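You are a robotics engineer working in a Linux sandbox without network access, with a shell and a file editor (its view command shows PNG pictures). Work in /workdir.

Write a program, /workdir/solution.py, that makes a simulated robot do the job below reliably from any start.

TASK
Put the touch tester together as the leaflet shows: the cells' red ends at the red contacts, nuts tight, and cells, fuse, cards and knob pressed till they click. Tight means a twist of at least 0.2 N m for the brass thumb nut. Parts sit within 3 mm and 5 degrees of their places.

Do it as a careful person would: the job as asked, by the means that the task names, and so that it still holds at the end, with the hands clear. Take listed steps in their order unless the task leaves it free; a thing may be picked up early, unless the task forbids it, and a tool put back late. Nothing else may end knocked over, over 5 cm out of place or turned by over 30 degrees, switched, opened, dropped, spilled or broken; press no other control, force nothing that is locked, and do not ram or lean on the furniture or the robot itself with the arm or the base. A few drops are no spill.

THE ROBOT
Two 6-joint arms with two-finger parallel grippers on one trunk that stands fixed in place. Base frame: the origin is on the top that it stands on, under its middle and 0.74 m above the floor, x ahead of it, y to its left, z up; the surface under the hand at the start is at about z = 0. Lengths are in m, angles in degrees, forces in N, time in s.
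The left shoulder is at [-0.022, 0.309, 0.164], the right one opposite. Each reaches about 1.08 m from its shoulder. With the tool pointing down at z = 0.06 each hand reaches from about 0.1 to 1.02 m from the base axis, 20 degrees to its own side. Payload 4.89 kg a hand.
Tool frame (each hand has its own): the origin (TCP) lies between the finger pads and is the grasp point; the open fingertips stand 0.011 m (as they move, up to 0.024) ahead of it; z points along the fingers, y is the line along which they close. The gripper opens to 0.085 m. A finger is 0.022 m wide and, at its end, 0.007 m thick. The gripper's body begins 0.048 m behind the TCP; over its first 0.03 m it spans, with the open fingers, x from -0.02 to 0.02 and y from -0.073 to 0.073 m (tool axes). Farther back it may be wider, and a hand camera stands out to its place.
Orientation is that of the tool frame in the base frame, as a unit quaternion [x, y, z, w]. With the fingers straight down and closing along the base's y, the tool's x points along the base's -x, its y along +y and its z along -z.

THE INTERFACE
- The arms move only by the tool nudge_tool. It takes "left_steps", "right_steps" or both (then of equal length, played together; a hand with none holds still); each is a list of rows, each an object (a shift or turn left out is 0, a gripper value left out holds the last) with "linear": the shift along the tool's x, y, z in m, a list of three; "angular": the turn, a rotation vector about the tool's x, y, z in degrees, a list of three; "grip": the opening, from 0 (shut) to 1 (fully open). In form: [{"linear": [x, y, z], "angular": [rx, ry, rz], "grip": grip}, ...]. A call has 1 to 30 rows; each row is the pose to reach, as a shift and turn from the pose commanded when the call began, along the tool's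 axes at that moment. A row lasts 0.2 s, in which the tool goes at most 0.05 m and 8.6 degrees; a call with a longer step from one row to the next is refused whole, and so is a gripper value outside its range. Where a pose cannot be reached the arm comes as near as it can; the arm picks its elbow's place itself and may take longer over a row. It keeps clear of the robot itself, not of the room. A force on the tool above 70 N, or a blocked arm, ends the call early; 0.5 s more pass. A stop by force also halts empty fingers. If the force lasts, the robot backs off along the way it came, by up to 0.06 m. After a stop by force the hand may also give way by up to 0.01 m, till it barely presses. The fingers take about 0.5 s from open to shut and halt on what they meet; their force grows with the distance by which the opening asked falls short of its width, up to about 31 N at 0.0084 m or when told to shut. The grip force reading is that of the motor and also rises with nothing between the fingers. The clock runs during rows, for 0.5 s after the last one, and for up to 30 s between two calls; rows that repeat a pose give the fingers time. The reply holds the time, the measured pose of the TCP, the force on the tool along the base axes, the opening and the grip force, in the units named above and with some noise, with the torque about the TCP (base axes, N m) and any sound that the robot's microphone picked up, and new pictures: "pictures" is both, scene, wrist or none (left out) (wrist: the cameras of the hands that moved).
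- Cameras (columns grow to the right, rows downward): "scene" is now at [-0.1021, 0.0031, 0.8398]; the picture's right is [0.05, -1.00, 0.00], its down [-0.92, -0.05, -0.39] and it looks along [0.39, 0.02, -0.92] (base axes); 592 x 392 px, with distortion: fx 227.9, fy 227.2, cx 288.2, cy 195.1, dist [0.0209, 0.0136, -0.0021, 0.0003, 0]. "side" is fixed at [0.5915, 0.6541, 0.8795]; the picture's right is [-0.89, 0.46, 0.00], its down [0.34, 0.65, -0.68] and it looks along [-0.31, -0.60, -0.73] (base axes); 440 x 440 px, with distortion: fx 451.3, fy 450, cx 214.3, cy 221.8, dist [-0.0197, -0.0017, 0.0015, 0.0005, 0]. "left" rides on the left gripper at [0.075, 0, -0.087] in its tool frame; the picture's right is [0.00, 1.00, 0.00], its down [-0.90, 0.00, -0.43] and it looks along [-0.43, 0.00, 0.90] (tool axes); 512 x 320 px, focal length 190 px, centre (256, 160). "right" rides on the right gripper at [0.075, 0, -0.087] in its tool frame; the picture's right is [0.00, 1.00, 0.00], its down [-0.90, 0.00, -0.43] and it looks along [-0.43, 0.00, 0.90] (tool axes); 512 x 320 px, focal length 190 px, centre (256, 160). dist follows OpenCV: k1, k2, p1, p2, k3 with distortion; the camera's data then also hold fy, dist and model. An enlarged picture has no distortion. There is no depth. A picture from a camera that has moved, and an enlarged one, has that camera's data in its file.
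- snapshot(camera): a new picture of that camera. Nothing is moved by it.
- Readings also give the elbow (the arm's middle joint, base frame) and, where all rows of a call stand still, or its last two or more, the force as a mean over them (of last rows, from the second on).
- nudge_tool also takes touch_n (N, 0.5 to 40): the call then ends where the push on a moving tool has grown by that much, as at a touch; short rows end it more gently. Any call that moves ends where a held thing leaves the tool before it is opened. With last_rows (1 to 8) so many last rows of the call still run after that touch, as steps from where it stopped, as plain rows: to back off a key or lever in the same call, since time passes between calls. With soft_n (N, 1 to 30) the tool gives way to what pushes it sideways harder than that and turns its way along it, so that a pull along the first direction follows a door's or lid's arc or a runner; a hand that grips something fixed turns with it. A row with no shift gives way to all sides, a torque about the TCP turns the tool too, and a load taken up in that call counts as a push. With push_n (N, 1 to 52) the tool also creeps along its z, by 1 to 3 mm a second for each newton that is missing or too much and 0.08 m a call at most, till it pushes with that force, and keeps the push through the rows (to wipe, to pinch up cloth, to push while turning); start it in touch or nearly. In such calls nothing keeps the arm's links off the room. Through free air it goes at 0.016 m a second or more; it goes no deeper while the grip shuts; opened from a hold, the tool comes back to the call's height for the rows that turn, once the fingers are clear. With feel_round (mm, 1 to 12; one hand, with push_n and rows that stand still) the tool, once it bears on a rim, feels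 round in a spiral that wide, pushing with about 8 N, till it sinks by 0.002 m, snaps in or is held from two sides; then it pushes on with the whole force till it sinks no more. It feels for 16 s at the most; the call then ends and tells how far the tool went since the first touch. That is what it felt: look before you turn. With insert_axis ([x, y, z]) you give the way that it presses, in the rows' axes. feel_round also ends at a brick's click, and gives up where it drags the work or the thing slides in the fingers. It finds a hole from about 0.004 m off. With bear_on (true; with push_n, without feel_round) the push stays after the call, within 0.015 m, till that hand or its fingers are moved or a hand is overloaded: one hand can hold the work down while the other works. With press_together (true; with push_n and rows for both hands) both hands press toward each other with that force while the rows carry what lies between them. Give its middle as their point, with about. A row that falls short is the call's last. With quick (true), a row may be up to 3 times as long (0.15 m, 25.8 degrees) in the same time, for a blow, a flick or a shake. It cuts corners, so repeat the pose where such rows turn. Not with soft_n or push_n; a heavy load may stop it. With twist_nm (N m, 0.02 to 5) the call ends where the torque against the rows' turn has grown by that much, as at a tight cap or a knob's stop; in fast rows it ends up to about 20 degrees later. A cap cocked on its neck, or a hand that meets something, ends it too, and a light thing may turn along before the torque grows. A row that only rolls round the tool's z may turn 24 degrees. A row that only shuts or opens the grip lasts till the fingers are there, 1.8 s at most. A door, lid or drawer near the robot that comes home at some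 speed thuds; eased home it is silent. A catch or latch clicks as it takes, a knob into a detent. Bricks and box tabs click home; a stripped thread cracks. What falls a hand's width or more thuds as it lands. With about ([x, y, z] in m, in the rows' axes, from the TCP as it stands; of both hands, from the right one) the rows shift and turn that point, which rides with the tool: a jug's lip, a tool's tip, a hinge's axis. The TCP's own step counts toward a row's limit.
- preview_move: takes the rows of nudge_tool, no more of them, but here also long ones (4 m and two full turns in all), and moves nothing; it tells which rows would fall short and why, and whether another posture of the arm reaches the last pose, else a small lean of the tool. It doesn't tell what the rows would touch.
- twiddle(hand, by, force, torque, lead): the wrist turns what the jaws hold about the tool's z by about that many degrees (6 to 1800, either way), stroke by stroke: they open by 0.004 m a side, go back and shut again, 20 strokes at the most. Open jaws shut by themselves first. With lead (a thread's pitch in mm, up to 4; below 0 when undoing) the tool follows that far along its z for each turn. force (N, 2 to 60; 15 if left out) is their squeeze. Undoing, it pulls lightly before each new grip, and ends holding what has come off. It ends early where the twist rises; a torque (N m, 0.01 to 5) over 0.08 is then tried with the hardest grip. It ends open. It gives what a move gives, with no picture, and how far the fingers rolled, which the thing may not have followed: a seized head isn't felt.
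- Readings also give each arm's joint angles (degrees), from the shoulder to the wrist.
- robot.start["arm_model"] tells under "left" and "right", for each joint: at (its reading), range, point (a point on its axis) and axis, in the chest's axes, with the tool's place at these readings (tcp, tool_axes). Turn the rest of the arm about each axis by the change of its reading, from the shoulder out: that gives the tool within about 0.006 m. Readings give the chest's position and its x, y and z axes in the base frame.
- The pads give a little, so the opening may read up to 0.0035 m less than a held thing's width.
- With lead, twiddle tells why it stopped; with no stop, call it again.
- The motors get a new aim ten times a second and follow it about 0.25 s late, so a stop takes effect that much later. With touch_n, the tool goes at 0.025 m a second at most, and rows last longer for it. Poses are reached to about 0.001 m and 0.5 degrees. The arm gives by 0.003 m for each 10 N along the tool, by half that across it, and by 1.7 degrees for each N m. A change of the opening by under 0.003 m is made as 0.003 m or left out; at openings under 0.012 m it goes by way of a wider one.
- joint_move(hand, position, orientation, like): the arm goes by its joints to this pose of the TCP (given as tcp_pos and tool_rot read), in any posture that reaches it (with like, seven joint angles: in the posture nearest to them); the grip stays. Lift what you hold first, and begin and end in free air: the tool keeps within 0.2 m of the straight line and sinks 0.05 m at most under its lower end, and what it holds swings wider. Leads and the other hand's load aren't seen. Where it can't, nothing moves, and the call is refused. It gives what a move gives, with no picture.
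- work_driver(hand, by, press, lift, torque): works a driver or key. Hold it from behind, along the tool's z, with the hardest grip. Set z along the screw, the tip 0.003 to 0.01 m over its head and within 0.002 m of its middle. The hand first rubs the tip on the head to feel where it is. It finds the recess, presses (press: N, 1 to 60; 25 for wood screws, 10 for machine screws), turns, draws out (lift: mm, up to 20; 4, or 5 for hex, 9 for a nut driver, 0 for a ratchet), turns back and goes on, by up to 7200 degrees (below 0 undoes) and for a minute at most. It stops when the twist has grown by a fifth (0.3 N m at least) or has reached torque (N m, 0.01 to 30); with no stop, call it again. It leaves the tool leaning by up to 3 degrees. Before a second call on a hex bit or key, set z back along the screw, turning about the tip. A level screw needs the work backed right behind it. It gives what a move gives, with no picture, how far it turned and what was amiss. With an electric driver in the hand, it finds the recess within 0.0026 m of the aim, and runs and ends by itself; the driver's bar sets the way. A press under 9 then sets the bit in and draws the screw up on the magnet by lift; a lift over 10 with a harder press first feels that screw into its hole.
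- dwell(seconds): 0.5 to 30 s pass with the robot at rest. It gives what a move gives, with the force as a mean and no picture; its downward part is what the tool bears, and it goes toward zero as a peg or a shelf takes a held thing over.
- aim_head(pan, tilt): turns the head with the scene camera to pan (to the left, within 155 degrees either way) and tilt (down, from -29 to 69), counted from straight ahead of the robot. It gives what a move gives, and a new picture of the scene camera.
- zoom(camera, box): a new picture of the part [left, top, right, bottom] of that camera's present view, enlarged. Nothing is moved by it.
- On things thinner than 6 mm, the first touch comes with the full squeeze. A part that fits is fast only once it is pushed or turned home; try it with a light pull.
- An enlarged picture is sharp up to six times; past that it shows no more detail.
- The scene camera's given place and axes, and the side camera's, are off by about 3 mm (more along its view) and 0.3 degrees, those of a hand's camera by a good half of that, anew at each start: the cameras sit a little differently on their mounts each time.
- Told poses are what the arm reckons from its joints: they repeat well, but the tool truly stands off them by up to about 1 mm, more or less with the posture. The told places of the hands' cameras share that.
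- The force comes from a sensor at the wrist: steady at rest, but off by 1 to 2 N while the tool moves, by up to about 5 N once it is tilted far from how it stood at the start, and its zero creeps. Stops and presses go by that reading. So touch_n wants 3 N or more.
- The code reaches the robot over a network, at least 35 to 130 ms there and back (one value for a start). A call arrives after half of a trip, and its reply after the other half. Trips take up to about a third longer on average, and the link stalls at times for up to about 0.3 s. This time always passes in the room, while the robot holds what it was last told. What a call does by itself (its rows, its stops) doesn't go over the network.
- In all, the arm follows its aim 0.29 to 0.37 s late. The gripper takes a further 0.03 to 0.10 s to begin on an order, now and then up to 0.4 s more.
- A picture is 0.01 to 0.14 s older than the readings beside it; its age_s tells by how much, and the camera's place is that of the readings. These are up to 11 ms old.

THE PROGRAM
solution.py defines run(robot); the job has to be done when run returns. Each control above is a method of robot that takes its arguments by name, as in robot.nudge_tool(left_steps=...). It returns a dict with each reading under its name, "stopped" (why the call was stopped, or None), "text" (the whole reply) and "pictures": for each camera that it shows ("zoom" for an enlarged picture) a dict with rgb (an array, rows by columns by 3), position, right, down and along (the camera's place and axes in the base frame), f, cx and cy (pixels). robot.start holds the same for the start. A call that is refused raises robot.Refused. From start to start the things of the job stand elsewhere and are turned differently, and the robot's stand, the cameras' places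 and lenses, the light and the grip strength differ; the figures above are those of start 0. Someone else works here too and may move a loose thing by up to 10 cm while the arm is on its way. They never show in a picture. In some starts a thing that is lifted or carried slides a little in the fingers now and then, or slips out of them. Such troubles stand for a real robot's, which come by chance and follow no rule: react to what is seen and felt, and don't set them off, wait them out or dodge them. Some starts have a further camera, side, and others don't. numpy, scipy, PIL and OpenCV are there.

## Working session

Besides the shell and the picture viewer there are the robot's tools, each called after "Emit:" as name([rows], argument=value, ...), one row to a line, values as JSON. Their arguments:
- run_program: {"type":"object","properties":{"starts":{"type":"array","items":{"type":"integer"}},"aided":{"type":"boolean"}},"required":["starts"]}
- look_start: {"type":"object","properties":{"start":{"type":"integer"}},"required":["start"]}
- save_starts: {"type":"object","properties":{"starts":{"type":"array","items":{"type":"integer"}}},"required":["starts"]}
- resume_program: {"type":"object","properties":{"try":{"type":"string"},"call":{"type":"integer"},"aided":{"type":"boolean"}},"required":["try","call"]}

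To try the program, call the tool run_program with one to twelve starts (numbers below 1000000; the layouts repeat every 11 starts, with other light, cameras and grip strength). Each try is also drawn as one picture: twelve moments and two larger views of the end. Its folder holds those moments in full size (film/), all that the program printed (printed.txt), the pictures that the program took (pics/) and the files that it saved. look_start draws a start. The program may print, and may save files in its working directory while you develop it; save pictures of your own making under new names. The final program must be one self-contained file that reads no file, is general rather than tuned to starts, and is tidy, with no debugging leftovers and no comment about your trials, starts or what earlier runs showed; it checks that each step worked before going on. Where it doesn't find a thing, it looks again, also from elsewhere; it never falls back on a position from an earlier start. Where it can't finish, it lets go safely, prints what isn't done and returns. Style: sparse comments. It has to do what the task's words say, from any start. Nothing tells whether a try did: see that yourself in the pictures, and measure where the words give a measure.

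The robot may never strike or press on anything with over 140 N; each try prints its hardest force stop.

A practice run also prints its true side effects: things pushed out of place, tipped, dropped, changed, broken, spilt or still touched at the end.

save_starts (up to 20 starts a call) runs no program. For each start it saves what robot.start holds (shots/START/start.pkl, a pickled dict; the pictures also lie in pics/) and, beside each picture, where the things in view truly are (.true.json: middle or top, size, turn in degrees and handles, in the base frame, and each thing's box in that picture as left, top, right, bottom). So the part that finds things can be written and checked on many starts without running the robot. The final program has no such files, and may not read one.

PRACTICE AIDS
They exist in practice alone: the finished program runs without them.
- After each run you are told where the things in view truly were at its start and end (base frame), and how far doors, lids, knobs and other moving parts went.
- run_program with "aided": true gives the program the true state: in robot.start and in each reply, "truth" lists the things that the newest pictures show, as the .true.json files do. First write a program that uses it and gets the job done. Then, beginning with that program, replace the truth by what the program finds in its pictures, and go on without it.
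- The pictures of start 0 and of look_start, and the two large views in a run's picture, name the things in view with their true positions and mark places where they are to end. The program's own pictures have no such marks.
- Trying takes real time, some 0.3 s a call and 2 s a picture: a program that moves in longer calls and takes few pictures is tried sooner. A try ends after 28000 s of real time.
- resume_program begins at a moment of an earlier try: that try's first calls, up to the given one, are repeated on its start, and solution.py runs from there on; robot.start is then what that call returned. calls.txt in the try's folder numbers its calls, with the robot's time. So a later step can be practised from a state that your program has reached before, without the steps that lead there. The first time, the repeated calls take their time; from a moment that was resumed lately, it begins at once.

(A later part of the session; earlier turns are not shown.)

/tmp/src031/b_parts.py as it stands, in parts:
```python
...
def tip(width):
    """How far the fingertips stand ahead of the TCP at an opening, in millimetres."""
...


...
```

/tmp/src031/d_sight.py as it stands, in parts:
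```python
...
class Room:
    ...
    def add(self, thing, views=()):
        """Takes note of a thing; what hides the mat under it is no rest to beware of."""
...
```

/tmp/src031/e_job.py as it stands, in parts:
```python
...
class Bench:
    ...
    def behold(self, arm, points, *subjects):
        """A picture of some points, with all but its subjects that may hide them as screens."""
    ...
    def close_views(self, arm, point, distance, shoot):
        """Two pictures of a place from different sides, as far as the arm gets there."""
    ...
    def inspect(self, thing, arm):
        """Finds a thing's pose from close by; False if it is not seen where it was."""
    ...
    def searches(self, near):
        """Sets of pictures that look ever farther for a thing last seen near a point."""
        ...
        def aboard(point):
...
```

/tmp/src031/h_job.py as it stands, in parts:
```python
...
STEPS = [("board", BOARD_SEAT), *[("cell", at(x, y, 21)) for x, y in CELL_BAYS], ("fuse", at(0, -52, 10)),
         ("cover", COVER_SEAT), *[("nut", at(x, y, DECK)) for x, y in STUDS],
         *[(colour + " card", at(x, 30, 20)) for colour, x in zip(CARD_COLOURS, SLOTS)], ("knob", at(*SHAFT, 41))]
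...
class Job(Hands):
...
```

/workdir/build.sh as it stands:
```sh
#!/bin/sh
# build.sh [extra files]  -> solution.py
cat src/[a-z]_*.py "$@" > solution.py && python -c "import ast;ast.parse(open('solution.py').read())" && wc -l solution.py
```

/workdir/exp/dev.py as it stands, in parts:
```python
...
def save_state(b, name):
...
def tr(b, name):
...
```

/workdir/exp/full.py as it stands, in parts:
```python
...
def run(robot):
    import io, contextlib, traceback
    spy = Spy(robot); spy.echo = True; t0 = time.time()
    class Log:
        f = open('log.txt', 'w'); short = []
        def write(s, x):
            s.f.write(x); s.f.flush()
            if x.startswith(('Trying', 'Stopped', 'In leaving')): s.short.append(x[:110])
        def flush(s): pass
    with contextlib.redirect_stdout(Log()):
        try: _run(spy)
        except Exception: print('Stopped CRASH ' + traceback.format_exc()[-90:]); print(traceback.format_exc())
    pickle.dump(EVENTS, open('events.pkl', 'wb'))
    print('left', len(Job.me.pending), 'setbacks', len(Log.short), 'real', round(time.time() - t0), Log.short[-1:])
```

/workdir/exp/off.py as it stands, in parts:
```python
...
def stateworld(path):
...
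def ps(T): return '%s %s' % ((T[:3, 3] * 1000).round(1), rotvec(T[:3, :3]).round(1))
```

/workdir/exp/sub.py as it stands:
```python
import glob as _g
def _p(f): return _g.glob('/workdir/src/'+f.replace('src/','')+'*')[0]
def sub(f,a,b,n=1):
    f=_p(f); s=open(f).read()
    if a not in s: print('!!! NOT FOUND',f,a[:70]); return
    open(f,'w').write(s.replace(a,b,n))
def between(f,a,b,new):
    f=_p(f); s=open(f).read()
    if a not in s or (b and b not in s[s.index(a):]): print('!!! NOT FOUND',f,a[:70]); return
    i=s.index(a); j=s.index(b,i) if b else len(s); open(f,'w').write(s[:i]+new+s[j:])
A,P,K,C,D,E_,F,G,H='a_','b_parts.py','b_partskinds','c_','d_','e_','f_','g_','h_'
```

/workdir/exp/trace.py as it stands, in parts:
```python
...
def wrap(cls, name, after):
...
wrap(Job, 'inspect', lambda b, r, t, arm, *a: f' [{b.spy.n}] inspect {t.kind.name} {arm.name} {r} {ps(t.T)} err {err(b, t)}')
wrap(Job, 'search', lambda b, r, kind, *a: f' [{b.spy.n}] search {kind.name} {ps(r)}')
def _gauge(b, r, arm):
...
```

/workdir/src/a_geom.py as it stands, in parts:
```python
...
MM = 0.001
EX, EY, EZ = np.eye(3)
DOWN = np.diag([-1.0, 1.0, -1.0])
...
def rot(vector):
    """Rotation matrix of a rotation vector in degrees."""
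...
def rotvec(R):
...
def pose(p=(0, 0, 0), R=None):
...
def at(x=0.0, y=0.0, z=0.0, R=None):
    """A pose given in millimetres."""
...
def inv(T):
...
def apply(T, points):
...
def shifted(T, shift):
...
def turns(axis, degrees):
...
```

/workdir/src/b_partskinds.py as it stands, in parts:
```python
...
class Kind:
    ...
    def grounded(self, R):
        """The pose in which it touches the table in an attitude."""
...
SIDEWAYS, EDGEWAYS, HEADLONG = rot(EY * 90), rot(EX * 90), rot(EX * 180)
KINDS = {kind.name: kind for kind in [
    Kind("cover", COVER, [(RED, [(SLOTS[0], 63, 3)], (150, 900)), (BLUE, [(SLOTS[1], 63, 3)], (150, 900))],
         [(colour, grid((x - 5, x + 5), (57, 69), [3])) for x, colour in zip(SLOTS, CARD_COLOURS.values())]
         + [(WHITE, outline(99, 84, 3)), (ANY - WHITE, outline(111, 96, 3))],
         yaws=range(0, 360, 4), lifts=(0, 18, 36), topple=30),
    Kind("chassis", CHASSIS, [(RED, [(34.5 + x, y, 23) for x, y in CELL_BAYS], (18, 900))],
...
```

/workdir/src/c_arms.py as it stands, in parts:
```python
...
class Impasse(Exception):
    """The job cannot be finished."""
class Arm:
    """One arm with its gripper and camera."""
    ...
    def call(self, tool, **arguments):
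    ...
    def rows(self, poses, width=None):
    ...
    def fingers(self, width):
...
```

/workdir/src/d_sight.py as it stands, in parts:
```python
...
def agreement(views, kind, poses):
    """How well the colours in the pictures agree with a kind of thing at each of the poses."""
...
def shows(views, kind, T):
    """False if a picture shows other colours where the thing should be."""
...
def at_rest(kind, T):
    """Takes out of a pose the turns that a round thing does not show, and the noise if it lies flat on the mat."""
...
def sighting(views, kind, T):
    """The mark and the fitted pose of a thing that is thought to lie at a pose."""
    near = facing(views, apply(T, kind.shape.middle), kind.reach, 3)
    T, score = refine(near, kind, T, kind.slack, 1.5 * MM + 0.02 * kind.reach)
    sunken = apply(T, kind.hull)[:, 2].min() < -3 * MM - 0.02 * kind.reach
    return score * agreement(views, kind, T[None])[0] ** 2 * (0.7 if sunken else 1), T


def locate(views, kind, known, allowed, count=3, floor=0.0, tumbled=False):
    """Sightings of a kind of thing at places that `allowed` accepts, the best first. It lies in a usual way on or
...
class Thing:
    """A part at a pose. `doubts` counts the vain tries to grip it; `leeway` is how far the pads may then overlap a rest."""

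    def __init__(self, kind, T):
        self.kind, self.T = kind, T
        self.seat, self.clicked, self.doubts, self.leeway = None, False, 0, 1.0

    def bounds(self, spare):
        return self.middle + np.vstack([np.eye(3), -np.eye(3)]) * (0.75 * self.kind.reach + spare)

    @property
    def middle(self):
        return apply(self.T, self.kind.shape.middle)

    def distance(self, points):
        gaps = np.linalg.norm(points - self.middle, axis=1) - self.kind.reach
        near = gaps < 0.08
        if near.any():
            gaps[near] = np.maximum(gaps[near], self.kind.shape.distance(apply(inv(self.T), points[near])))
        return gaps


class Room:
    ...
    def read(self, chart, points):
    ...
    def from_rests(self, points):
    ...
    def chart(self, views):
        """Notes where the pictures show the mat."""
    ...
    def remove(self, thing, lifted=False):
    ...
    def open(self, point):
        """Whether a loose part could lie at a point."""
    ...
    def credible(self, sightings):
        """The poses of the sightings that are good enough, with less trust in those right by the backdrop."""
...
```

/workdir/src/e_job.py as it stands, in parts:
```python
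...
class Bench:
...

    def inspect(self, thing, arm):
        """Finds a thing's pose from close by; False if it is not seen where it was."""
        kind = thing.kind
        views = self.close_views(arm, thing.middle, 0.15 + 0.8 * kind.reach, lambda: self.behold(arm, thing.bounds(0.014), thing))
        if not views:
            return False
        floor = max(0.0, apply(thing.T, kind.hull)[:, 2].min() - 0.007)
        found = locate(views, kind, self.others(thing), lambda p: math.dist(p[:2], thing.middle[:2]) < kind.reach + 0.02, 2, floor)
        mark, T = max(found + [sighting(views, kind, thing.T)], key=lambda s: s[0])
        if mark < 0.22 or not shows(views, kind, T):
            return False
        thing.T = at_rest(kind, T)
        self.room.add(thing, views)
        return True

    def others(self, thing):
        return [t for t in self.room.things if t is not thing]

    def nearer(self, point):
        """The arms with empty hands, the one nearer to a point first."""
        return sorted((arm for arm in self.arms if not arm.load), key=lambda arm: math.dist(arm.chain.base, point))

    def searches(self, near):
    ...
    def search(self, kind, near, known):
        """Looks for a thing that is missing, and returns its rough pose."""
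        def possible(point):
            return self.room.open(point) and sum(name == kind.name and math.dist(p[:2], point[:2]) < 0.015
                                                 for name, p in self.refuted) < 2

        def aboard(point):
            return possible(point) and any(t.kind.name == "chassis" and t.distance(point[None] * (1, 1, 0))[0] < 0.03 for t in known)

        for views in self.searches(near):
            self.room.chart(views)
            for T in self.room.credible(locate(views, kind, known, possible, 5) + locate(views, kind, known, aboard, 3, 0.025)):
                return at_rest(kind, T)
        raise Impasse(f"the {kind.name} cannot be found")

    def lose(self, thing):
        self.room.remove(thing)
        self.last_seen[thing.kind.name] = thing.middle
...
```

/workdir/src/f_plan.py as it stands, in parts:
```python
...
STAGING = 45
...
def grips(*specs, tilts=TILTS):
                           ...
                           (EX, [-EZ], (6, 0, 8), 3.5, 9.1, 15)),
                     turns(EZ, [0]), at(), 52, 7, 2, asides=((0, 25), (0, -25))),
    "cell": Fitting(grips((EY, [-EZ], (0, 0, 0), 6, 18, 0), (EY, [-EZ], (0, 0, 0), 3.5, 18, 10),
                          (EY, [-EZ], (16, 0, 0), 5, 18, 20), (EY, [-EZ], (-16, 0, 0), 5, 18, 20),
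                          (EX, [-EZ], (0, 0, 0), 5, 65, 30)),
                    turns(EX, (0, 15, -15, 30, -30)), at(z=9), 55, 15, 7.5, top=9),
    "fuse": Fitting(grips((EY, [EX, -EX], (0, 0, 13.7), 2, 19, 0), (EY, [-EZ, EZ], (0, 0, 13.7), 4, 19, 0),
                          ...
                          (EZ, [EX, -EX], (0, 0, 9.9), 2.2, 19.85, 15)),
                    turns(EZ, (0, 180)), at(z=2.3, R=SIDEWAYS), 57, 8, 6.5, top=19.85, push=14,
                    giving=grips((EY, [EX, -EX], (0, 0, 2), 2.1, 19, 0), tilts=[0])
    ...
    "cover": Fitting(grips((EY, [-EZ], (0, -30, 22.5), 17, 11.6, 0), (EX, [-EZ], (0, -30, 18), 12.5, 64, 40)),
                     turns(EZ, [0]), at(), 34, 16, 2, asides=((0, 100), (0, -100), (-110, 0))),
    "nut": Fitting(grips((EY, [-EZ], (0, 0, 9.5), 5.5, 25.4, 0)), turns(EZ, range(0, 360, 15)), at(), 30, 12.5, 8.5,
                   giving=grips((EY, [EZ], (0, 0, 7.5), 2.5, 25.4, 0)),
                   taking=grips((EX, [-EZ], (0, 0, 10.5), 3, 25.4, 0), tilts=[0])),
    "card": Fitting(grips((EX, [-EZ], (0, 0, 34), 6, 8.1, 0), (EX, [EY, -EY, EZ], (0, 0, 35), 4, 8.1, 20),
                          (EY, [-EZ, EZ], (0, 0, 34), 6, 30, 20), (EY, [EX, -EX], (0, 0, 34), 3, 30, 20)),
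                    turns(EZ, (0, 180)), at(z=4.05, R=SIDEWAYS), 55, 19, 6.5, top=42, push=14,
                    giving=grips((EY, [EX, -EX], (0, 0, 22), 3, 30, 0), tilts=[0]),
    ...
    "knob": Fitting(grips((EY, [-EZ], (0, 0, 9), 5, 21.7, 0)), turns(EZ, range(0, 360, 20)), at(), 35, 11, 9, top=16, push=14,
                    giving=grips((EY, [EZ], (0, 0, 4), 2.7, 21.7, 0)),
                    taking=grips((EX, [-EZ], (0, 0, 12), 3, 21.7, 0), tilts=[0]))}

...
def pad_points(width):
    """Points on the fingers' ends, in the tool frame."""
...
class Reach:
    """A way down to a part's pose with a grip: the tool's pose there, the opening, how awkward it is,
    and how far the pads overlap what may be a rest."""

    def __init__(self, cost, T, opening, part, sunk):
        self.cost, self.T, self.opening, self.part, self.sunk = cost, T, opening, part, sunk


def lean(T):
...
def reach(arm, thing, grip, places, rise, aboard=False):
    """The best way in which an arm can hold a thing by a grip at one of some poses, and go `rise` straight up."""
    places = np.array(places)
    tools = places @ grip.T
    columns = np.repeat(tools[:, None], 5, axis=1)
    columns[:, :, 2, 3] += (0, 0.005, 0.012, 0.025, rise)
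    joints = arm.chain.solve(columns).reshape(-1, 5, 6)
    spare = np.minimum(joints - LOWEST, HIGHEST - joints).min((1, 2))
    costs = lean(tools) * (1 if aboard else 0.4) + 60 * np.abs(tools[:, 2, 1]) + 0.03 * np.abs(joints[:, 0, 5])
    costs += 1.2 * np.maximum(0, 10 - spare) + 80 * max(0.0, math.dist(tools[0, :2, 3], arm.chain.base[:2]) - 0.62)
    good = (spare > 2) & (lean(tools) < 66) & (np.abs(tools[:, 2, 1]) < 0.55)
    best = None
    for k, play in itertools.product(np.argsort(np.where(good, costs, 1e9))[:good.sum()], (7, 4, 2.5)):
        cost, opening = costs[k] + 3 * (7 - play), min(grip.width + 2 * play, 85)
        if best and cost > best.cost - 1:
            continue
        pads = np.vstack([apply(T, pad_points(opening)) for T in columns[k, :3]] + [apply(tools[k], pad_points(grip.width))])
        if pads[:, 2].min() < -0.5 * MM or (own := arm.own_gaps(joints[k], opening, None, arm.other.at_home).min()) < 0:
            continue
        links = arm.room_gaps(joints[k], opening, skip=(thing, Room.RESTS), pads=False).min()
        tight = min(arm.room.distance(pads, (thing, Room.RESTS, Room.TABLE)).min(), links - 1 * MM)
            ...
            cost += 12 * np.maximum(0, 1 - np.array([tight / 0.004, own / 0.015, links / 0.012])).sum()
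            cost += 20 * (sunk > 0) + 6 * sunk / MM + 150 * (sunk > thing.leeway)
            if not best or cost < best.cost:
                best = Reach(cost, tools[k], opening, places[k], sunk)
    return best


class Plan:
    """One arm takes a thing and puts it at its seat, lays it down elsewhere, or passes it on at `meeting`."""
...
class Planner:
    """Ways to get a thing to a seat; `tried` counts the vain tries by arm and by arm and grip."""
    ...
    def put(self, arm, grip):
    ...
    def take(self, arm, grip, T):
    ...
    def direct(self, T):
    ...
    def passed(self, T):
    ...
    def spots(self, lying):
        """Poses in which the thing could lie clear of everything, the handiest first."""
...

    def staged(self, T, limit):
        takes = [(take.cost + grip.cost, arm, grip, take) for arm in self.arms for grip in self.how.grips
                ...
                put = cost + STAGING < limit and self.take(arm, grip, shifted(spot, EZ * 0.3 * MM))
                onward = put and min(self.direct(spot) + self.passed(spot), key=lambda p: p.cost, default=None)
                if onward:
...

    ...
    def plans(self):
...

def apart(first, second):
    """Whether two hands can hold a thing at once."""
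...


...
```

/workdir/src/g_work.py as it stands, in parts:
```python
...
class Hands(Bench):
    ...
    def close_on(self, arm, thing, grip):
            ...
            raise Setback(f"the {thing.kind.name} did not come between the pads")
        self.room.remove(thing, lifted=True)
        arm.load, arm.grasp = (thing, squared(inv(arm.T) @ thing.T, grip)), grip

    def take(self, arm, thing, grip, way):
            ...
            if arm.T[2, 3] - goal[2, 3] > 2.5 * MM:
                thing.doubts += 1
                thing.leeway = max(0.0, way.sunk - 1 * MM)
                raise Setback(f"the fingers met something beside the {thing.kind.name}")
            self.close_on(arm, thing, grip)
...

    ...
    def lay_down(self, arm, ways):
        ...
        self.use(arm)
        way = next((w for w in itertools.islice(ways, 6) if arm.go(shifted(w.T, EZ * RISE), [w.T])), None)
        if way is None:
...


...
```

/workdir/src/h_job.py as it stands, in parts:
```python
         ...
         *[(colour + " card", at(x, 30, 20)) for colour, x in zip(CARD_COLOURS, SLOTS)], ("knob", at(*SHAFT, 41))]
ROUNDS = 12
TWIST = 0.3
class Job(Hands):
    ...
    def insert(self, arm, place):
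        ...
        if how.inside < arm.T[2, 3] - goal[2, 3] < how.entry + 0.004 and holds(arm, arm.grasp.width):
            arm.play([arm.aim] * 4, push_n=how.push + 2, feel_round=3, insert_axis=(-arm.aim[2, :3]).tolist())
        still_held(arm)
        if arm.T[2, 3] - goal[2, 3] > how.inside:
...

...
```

```bash
cd /workdir && python - <<'E'
exec(open('exp/sub.py').read())
sub(D,'''    sunken = apply(T, kind.hull)[:, 2].min() < -3 * MM - 0.02 * kind.reach
    return score * agreement(views, kind, T[None])[0] ** 2 * (0.7 if sunken else 1), T''','''    borne = -3 * MM - 0.02 * kind.reach < apply(T, kind.hull)[:, 2].min() < 0.055
    return score * agreement(views, kind, T[None])[0] ** 2 * (1 if borne else 0.7), T''')
sub(D,'''    """A part at a pose. `doubts` counts the vain tries to grip it; `leeway` is how far the pads may then overlap a rest."""''',
'''    """A part at a pose. `doubts` counts the vain tries to grip it, and is below zero if it has gone astray.
    `bumps` are the fingers' ends where they met something beside it."""''')
sub(D,"self.seat, self.clicked, self.doubts, self.leeway = None, False, 0, 1.0","self.seat, self.clicked, self.doubts, self.bumps = None, False, 0, []")
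between(E_,'    def inspect(','    def others(','''    def inspect(self, thing, arm):
        """Finds a thing's pose from close by; False if it is not seen where it was."""
        kind, others, bounds = thing.kind, self.others(thing), thing.bounds(0.026 if thing.doubts < 0 else 0.014)
        views = self.close_views(arm, thing.middle, 0.15 + 0.8 * kind.reach, lambda: self.behold(arm, bounds, thing))
        if not views:
            return False

        def near(point):
            return math.dist(point[:2], thing.middle[:2]) < kind.reach + 0.025

        floor = max(0.0, apply(thing.T, kind.hull)[:, 2].min() - 0.007)
        found = [sighting(views, kind, thing.T), *locate(views, kind, others, near, 2, floor)]
        if thing.doubts or max(mark for mark, _ in found) < 0.3:
            found += locate(views, kind, others, near, 2, floor, tumbled=True)
        mark, T = max(found, key=lambda s: s[0])
        if mark < 0.22 or not shows(views, kind, T):
            return False
        thing.T = at_rest(kind, T)
        self.room.add(thing, views)
        return True

''')
between(E_,'        def aboard(','        raise Impasse(f"the {kind.name} cannot be found")','''        for views in self.searches(near):
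            self.room.chart(views)
            for view in views:
                view.screens += [(t.kind.shape, t.T) for t in known]
            sightings = [s for tumbled in (False, True) for s in locate(views, kind, known, possible, 4, 0.012 * tumbled, tumbled)]
            for T in self.room.credible(sightings):
                return at_rest(kind, T)
''')
# bumps
sub(F,'''    """A way down to a part's pose with a grip: the tool's pose there, the opening, how awkward it is,
    and how far the pads overlap what may be a rest."""

    def __init__(self, cost, T, opening, part, sunk):
        self.cost, self.T, self.opening, self.part, self.sunk = cost, T, opening, part, sunk
''','''    """A way down to a part's pose with a grip: how awkward it is, the tool's pose there, and the opening."""

    def __init__(self, cost, T, opening, part):
        self.cost, self.T, self.opening, self.part = cost, T, opening, part


def covered(points, T, opening):
    """The share of some points that lie in the way of the fingers."""
    x, y, z = (apply(inv(T), points) / MM).T
    return np.mean((np.abs(x) < 11.5) & (np.abs(np.abs(y) - opening / 2 - 6.5) < 7.5) & (z < tip(opening) + 0.5))
''')
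sub(F,'''            cost += 20 * (sunk > 0) + 6 * sunk / MM + 150 * (sunk > thing.leeway)
''','''            cost += 20 * (sunk > 0) + 6 * sunk / MM + sum(200 * covered(bump, tools[k], opening) for bump in thing.bumps)
''')
sub(F,"best = Reach(cost, tools[k], opening, places[k], sunk)","best = Reach(cost, tools[k], opening, places[k])")
sub(G,'''                thing.doubts += 1
                thing.leeway = max(0.0, way.sunk - 1 * MM)
''','''                ends = apply(arm.T, [p for p in pad_points(arm.width) if p[2] > (tip(arm.width) - 7) * MM])
                suspect = self.room.from_rests(ends) < 2 * MM
                thing.bumps.append(ends[suspect] if suspect.any() else ends)
                thing.doubts = max(0, thing.doubts) + 1
''')
sub(G,'''        self.room.remove(thing, lifted=True)
''','''        self.room.remove(thing, lifted=True)
        thing.bumps = []
''')
# grips and depths
sub(F,"turns(EZ, [0]), at(), 52, 7, 2, asides","turns(EZ, [0]), at(), 52, 7, 3.5, asides")
sub(F,'''                          (EX, [-EZ], (0, 0, 0), 5, 65, 30)),
                    turns(EX, (0, 15, -15, 30, -30)), at(z=9)''','''                          (EY, [-EZ], (25, 0, 0), 4, 18, 35), (EY, [-EZ], (-25, 0, 0), 4, 18, 35),
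                          (EY, [-EZ], (0, 0, 0), 1.8, 18, 45), (EX, [-EZ], (0, 0, 0), 5, 65, 30)),
                    turns(EX, range(0, 360, 15)), at(z=9)''')
sub(F,"57, 8, 6.5, top=19.85","57, 8, 7, top=19.85")
sub(F,"at(), 34, 16, 2, asides","at(), 34, 16, 9, asides")
sub(F,"55, 19, 6.5, top=42","55, 19, 9, top=42")
sub(F,'''giving=grips((EY, [EZ], (0, 0, 7.5), 2.5, 25.4, 0)),''','''giving=grips((EY, [EZ], (0, 0, 7.5), 2.5, 25.4, 0))
                   + grips((EY, [EX], (0, 0, -2), 4, 25.4, 0), tilts=[0]),''')
sub(F,'''giving=grips((EY, [EZ], (0, 0, 4), 2.7, 21.7, 0)),''','''giving=grips((EY, [EZ], (0, 0, 4), 2.7, 21.7, 0))
                    + grips((EY, [EX], (0, 0, -4.5), 4, 21.7, 0), tilts=[0]),''')
E
cat > exp/q3.py <<'E'
# q3.py RUN/state kind x y rx ry rz [zlift]: plans for a thing in an attitude
exec(open('/workdir/exp/off.py').read())
def plans_for(state,name,x,y,R,lift=0.0,seat=None):
    room,arms=stateworld(state)
    for a in arms: a.T=a.aim=a.home.copy()
    ch=[t for t in room.things if t.kind.name=='chassis'][0]
    kind=KINDS[name]; T=kind.grounded(R); T=shifted(T,np.array([x,y,lift])*MM-apply(T,kind.shape.middle)*(1,1,0))
    t=Thing(kind,at_rest(kind,T)); room.add(t)
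    seat=[s for n,s in STEPS if n==name][0]; t0=time.time()
    P=Planner(arms,t,ch.T@seat,collections.Counter()).plans()
    print(name,(x,y),rotvec(R).round(),'%.1fs'%(time.time()-t0),len(P),[(p.arm.name,round(p.cost),'stage' if p.staging else 'pass' if p.meeting else 'direct',round(float(lean(p.take.T))),round(float(lean(p.put.T)))) for p in P[:3]])
    return P
if __name__=='__main__':
    for yaw in (0,70,140,210,280):
        plans_for('031_start36/s11.st','knob',285,240,rot(EZ*yaw)@EDGEWAYS)
    plans_for('031_start36/s11.st','knob',285,240,HEADLONG)
    for yaw in (0,100,200): plans_for('031_start36/s5.st','nut',285,240,rot(EZ*yaw)@EDGEWAYS)
    for yaw in (0,100,200): plans_for('031_start36/s5.st','nut',285,240,rot(EZ*yaw)@rot(EX*40))
    plans_for('031_start23/s1.st','cell',124,-35,rot(EY*-90),8)
    plans_for('031_start23/s1.st','cell',350,-100,rot(EY*90),0)
E
python exp/q3.py
```

```text
knob (285, 240) [90.  0.  0.] 2.2s 4 [('left', 32, 'pass', 0, 0), ('left', 32, 'pass', 0, 0), ('left', 33, 'pass', 0, 0)]
knob (285, 240) [78. 54. 54.] 2.2s 2 [('left', 31, 'pass', 0, 0), ('left', 31, 'pass', 0, 0)]
knob (285, 240) [ 38. 104. 104.] 2.3s 4 [('left', 31, 'pass', 0, 0), ('left', 31, 'pass', 0, 0), ('left', 32, 'pass', 0, 0)]
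knob (285, 240) [  30. -110. -110.] 2.3s 8 [('left', 28, 'pass', 0, 0), ('left', 28, 'pass', 0, 0), ('left', 31, 'pass', 0, 0)]
knob (285, 240) [ 74. -62. -62.] 2.4s 8 [('left', 28, 'pass', 0, 0), ('left', 28, 'pass', 0, 0), ('left', 32, 'pass', 0, 0)]
knob (285, 240) [180.   0.   0.] 3.8s 80 [('left', 27, 'pass', 10, 0), ('left', 27, 'pass', 10, 0), ('left', 27, 'pass', 10, 0)]
nut (285, 240) [90.  0.  0.] 0.4s 4 [('left', 31, 'pass', 0, 0), ('left', 31, 'pass', 0, 0), ('left', 31, 'pass', 0, 0)]
nut (285, 240) [64. 77. 77.] 0.4s 4 [('left', 29, 'pass', 0, 0), ('left', 29, 'pass', 0, 0), ('left', 33, 'pass', 0, 0)]
nut (285, 240) [  21. -116. -116.] 0.4s 16 [('left', 28, 'pass', 0, 0), ('left', 28, 'pass', 0, 0), ('left', 30, 'pass', 0, 0)]
nut (285, 240) [40.  0.  0.] 0.3s 16 [('left', 18, 'direct', 40, 0), ('left', 18, 'direct', 40, 0), ('right', 26, 'direct', 40, 0)]
nut (285, 240) [29. 35. 95.] 0.1s 12 [('left', 17, 'direct', 40, 0), ('left', 17, 'direct', 40, 0), ('right', 26, 'direct', 40, 0)]
nut (285, 240) [  10.  -55. -151.] 0.5s 6 [('left', 70, 'direct', 20, 30), ('left', 70, 'direct', 20, 30), ('left', 83, 'direct', 20, 30)]
cell (124, -35) [ -0. -90.  -0.] 22.8s 6 [('right', 89, 'direct', 60, 30), ('left', 91, 'direct', 60, 30), ('right', 92, 'direct', 60, 30)]
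cell (350, -100) [ 0. 90.  0.] 28.1s 4 [('left', 107, 'stage', 30, 60), ('left', 118, 'stage', 38, 52), ('left', 143, 'stage', 38, 52)]
```

```bash
cd /workdir && python - <<'E'
exec(open('exp/sub.py').read())
between(F,'    def staged(','def apart(','''    def takes(self, T):
        plans = [Plan(arm, grip, take, staging=True) for arm in self.arms for grip in self.how.grips
                 if (take := self.take(arm, grip, T))]
        return sorted(plans, key=lambda p: p.cost)

    def staged(self, takes, limit):
        plans = []
        for spot in self.spots(self.how.lying) if takes else ():
            for first in takes[:12]:
                put = first.cost + STAGING < limit and self.take(first.arm, first.grip, shifted(spot, EZ * 0.3 * MM))
                onward = put and min(self.direct(spot) or self.passed(spot), key=lambda p: p.cost, default=None)
                if onward:
                    plans.append(Plan(first.arm, first.grip, first.take, put, staging=True, cost=STAGING + onward.cost))
                if put:
                    break
            if len(plans) > 3:
                break
        return plans

    def berths(self, arm, grip):
        """Ways to lay down a thing that is held by a grip; at worst it topples into some rest by itself."""
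        kind = self.thing.kind
        for R in [T[:3, :3] for T in (self.how.lying, *kind.rests)] + [DOWN @ grip.T[:3, :3].T]:
            yield from filter(None, (self.take(arm, grip, spot) for spot in self.spots(kind.grounded(R))))

    def plans(self):
        T = self.thing.T
        plans = self.direct(T)
        if min([p.cost for p in plans], default=1e9) > STAGING:
            plans += self.passed(T)
        limit = min([p.cost for p in plans], default=1e9)
        if limit > STAGING + 30:
            takes = self.takes(T)
            plans = plans + self.staged(takes, limit - 15) or takes
        return sorted(plans, key=lambda p: p.cost)


''')
sub(F,"min(self.direct(spot) or self.passed(spot), key","min(self.direct(spot) + self.passed(spot), key")
sub(G,"way = next((w for w in itertools.islice(ways, 6) if arm.go","way = next((w for w in itertools.islice(filter(None, ways), 6) if arm.go")
sub(H,"ROUNDS = 12","ROUNDS = 16")
sub(H,'''            arm.play([arm.aim] * 4, push_n=how.push + 2, feel_round=3, insert_axis=(-arm.aim[2, :3]).tolist())
''','''            arm.play([arm.aim] * 4, push_n=how.push + 2, feel_round=3, insert_axis=(-arm.aim[2, :3]).tolist())
''')
E
cat > exp/drop.py <<'E'

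DROPS = dict(rng=None, left=None, done=collections.Counter())
_close = Job.close_on
def close_on(self, arm, thing, grip):
    _close(self, arm, thing, grip); name = thing.kind.name.split()[-1]; step = len(self.pending)
    if DROPS['rng'] is None: DROPS['rng'] = np.random.default_rng(int(np.asarray(self.spy.start['pictures']['scene']['rgb']).sum()) + SALT)
    r = DROPS['rng']; DROPS['left'] = None
    if DROPS['done'][step] < 1 and r.random() < CHANCE.get(name, 0): DROPS['left'] = int(r.integers(8, 44)); DROPS['name'] = name; DROPS['step'] = step
    else: DROPS['done'][step] += 1
Job.close_on = close_on
_play = Arm.play
def play(self, poses, width=None, **o):
    if not self.load or DROPS['left'] is None or o or width is not None: return _play(self, poses, width, **o)
    k = DROPS['left']
    if k >= len(poses) or k > 26: DROPS['left'] = max(0, k - len(poses)); return _play(self, poses, width, **o)
    DROPS['left'] = None; DROPS['done'][DROPS['step']] += 1
    part = (list(poses) + [poses[-1]] * 2)[:k + 2]; rows = self.rows(part)
    for row in rows[k:]: row['grip'] = min(1, (self.width + 9) / 85)
    self.call('nudge_tool', **{self.name + '_steps': rows}); self.aim = part[-1].copy()
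    print('FORCED DROP', DROPS['name'], (self.T[:3, 3] * 1000).round()); self.fingers(0)
    return 'forced drop'
Arm.play = play
_install0 = Job.install
def install(self, name, seat):
    try: _install0(self, name, seat)
    except Impasse as x:
        print('Stopped SKIP', name, x, tr(self, name)); DROPS.setdefault('failed', []).append(name); save_state(self, 'f%d' % len(self.pending))
        self.last_seen.pop(name, None)
        for t in self.room.things:
            if t.kind.name == name and t.seat is None: t.doubts += 5 * (t.doubts != 0)
        if name in ('board', 'cover'): raise
Job.install = install
E
python - <<'E'
s=open('/workdir/exp/full.py').read()
s=s.replace("Log.short[-1:])","[x[:60] for x in Log.short if x.startswith('Stopped')])")
open('/workdir/exp/full.py','w').write(s)
s=open('/workdir/exp/trace.py').read()
s=s.replace("wrap(Job, 'search', lambda b, r, kind, *a: f' [{b.spy.n}] search {kind.name} {ps(r)}')","wrap(Job, 'search', lambda b, r, kind, *a: f' [{b.spy.n}] search {kind.name} {(apply(r, kind.shape.middle) * 1000).round()} up {r[2, :3].round(2)} true {tr(b, kind.name)}')")
open('/workdir/exp/trace.py','w').write(s)
E
echo "SALT=1; CHANCE=dict(board=1,cell=1,fuse=1,cover=1,nut=1,card=0.6,knob=1)" > exp/chance.py
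cat exp/q1.py | head -30; python exp/q1.py 0 2>&1 | cut -c1-200 | tail -30
```

```text
exec(open('/workdir/exp/off.py').read())
# perception regression on the saved surveys
for d in RUNS[int(sys.argv[1])::2]:
    views=prep(loadsurvey(d)); room=Room(); room.feet=[c.base for c in CH.values()]; room.chart(views); room.outline(); t0=time.time()
    for v in views: v.screens+=room.backdrop(); blank(v)
    tr=truth(startof(d)); out=[]
    for kind in KINDS.values():
        for T in room.credible(locate(views,kind,room.things,room.open,5))[:NUMBERS.get(kind.name,1)]:
            t=Thing(kind,at_rest(kind,T)); room.add(t); c=[np.linalg.norm(t.middle-x['centre']) for x in truthof(tr,kind.name)]
            if not c or min(c)>0.006 or (kind.axis is EZ and T[2,2]<0.9): out.append((kind.name,t.middle.round(3),c and round(min(c),3),T[2,2].round(2)))
    print(d[-8:],len(room.things),round(time.time()-t0),out)
9_start5 13 11 []
0_start1 13 12 []
_start14 13 13 [('knob', array([0.117, 0.317, 0.008]), np.float64(0.001), np.float64(-1.0))]
0_start4 13 13 []
0_start8 13 11 [('knob', array([0.159, 0.482, 0.008]), np.float64(0.002), np.float64(-1.0))]
```

```bash
cd /workdir && ./build.sh exp/dev.py exp/trace.py exp/rec.py exp/chance.py exp/drop.py exp/full.py && python -c "
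import importlib.util
s=importlib.util.spec_from_file_location('s','solution.py'); m=importlib.util.module_from_spec(s); s.loader.exec_module(m); print('ok')"
```

```text
2449 solution.py
ok
```

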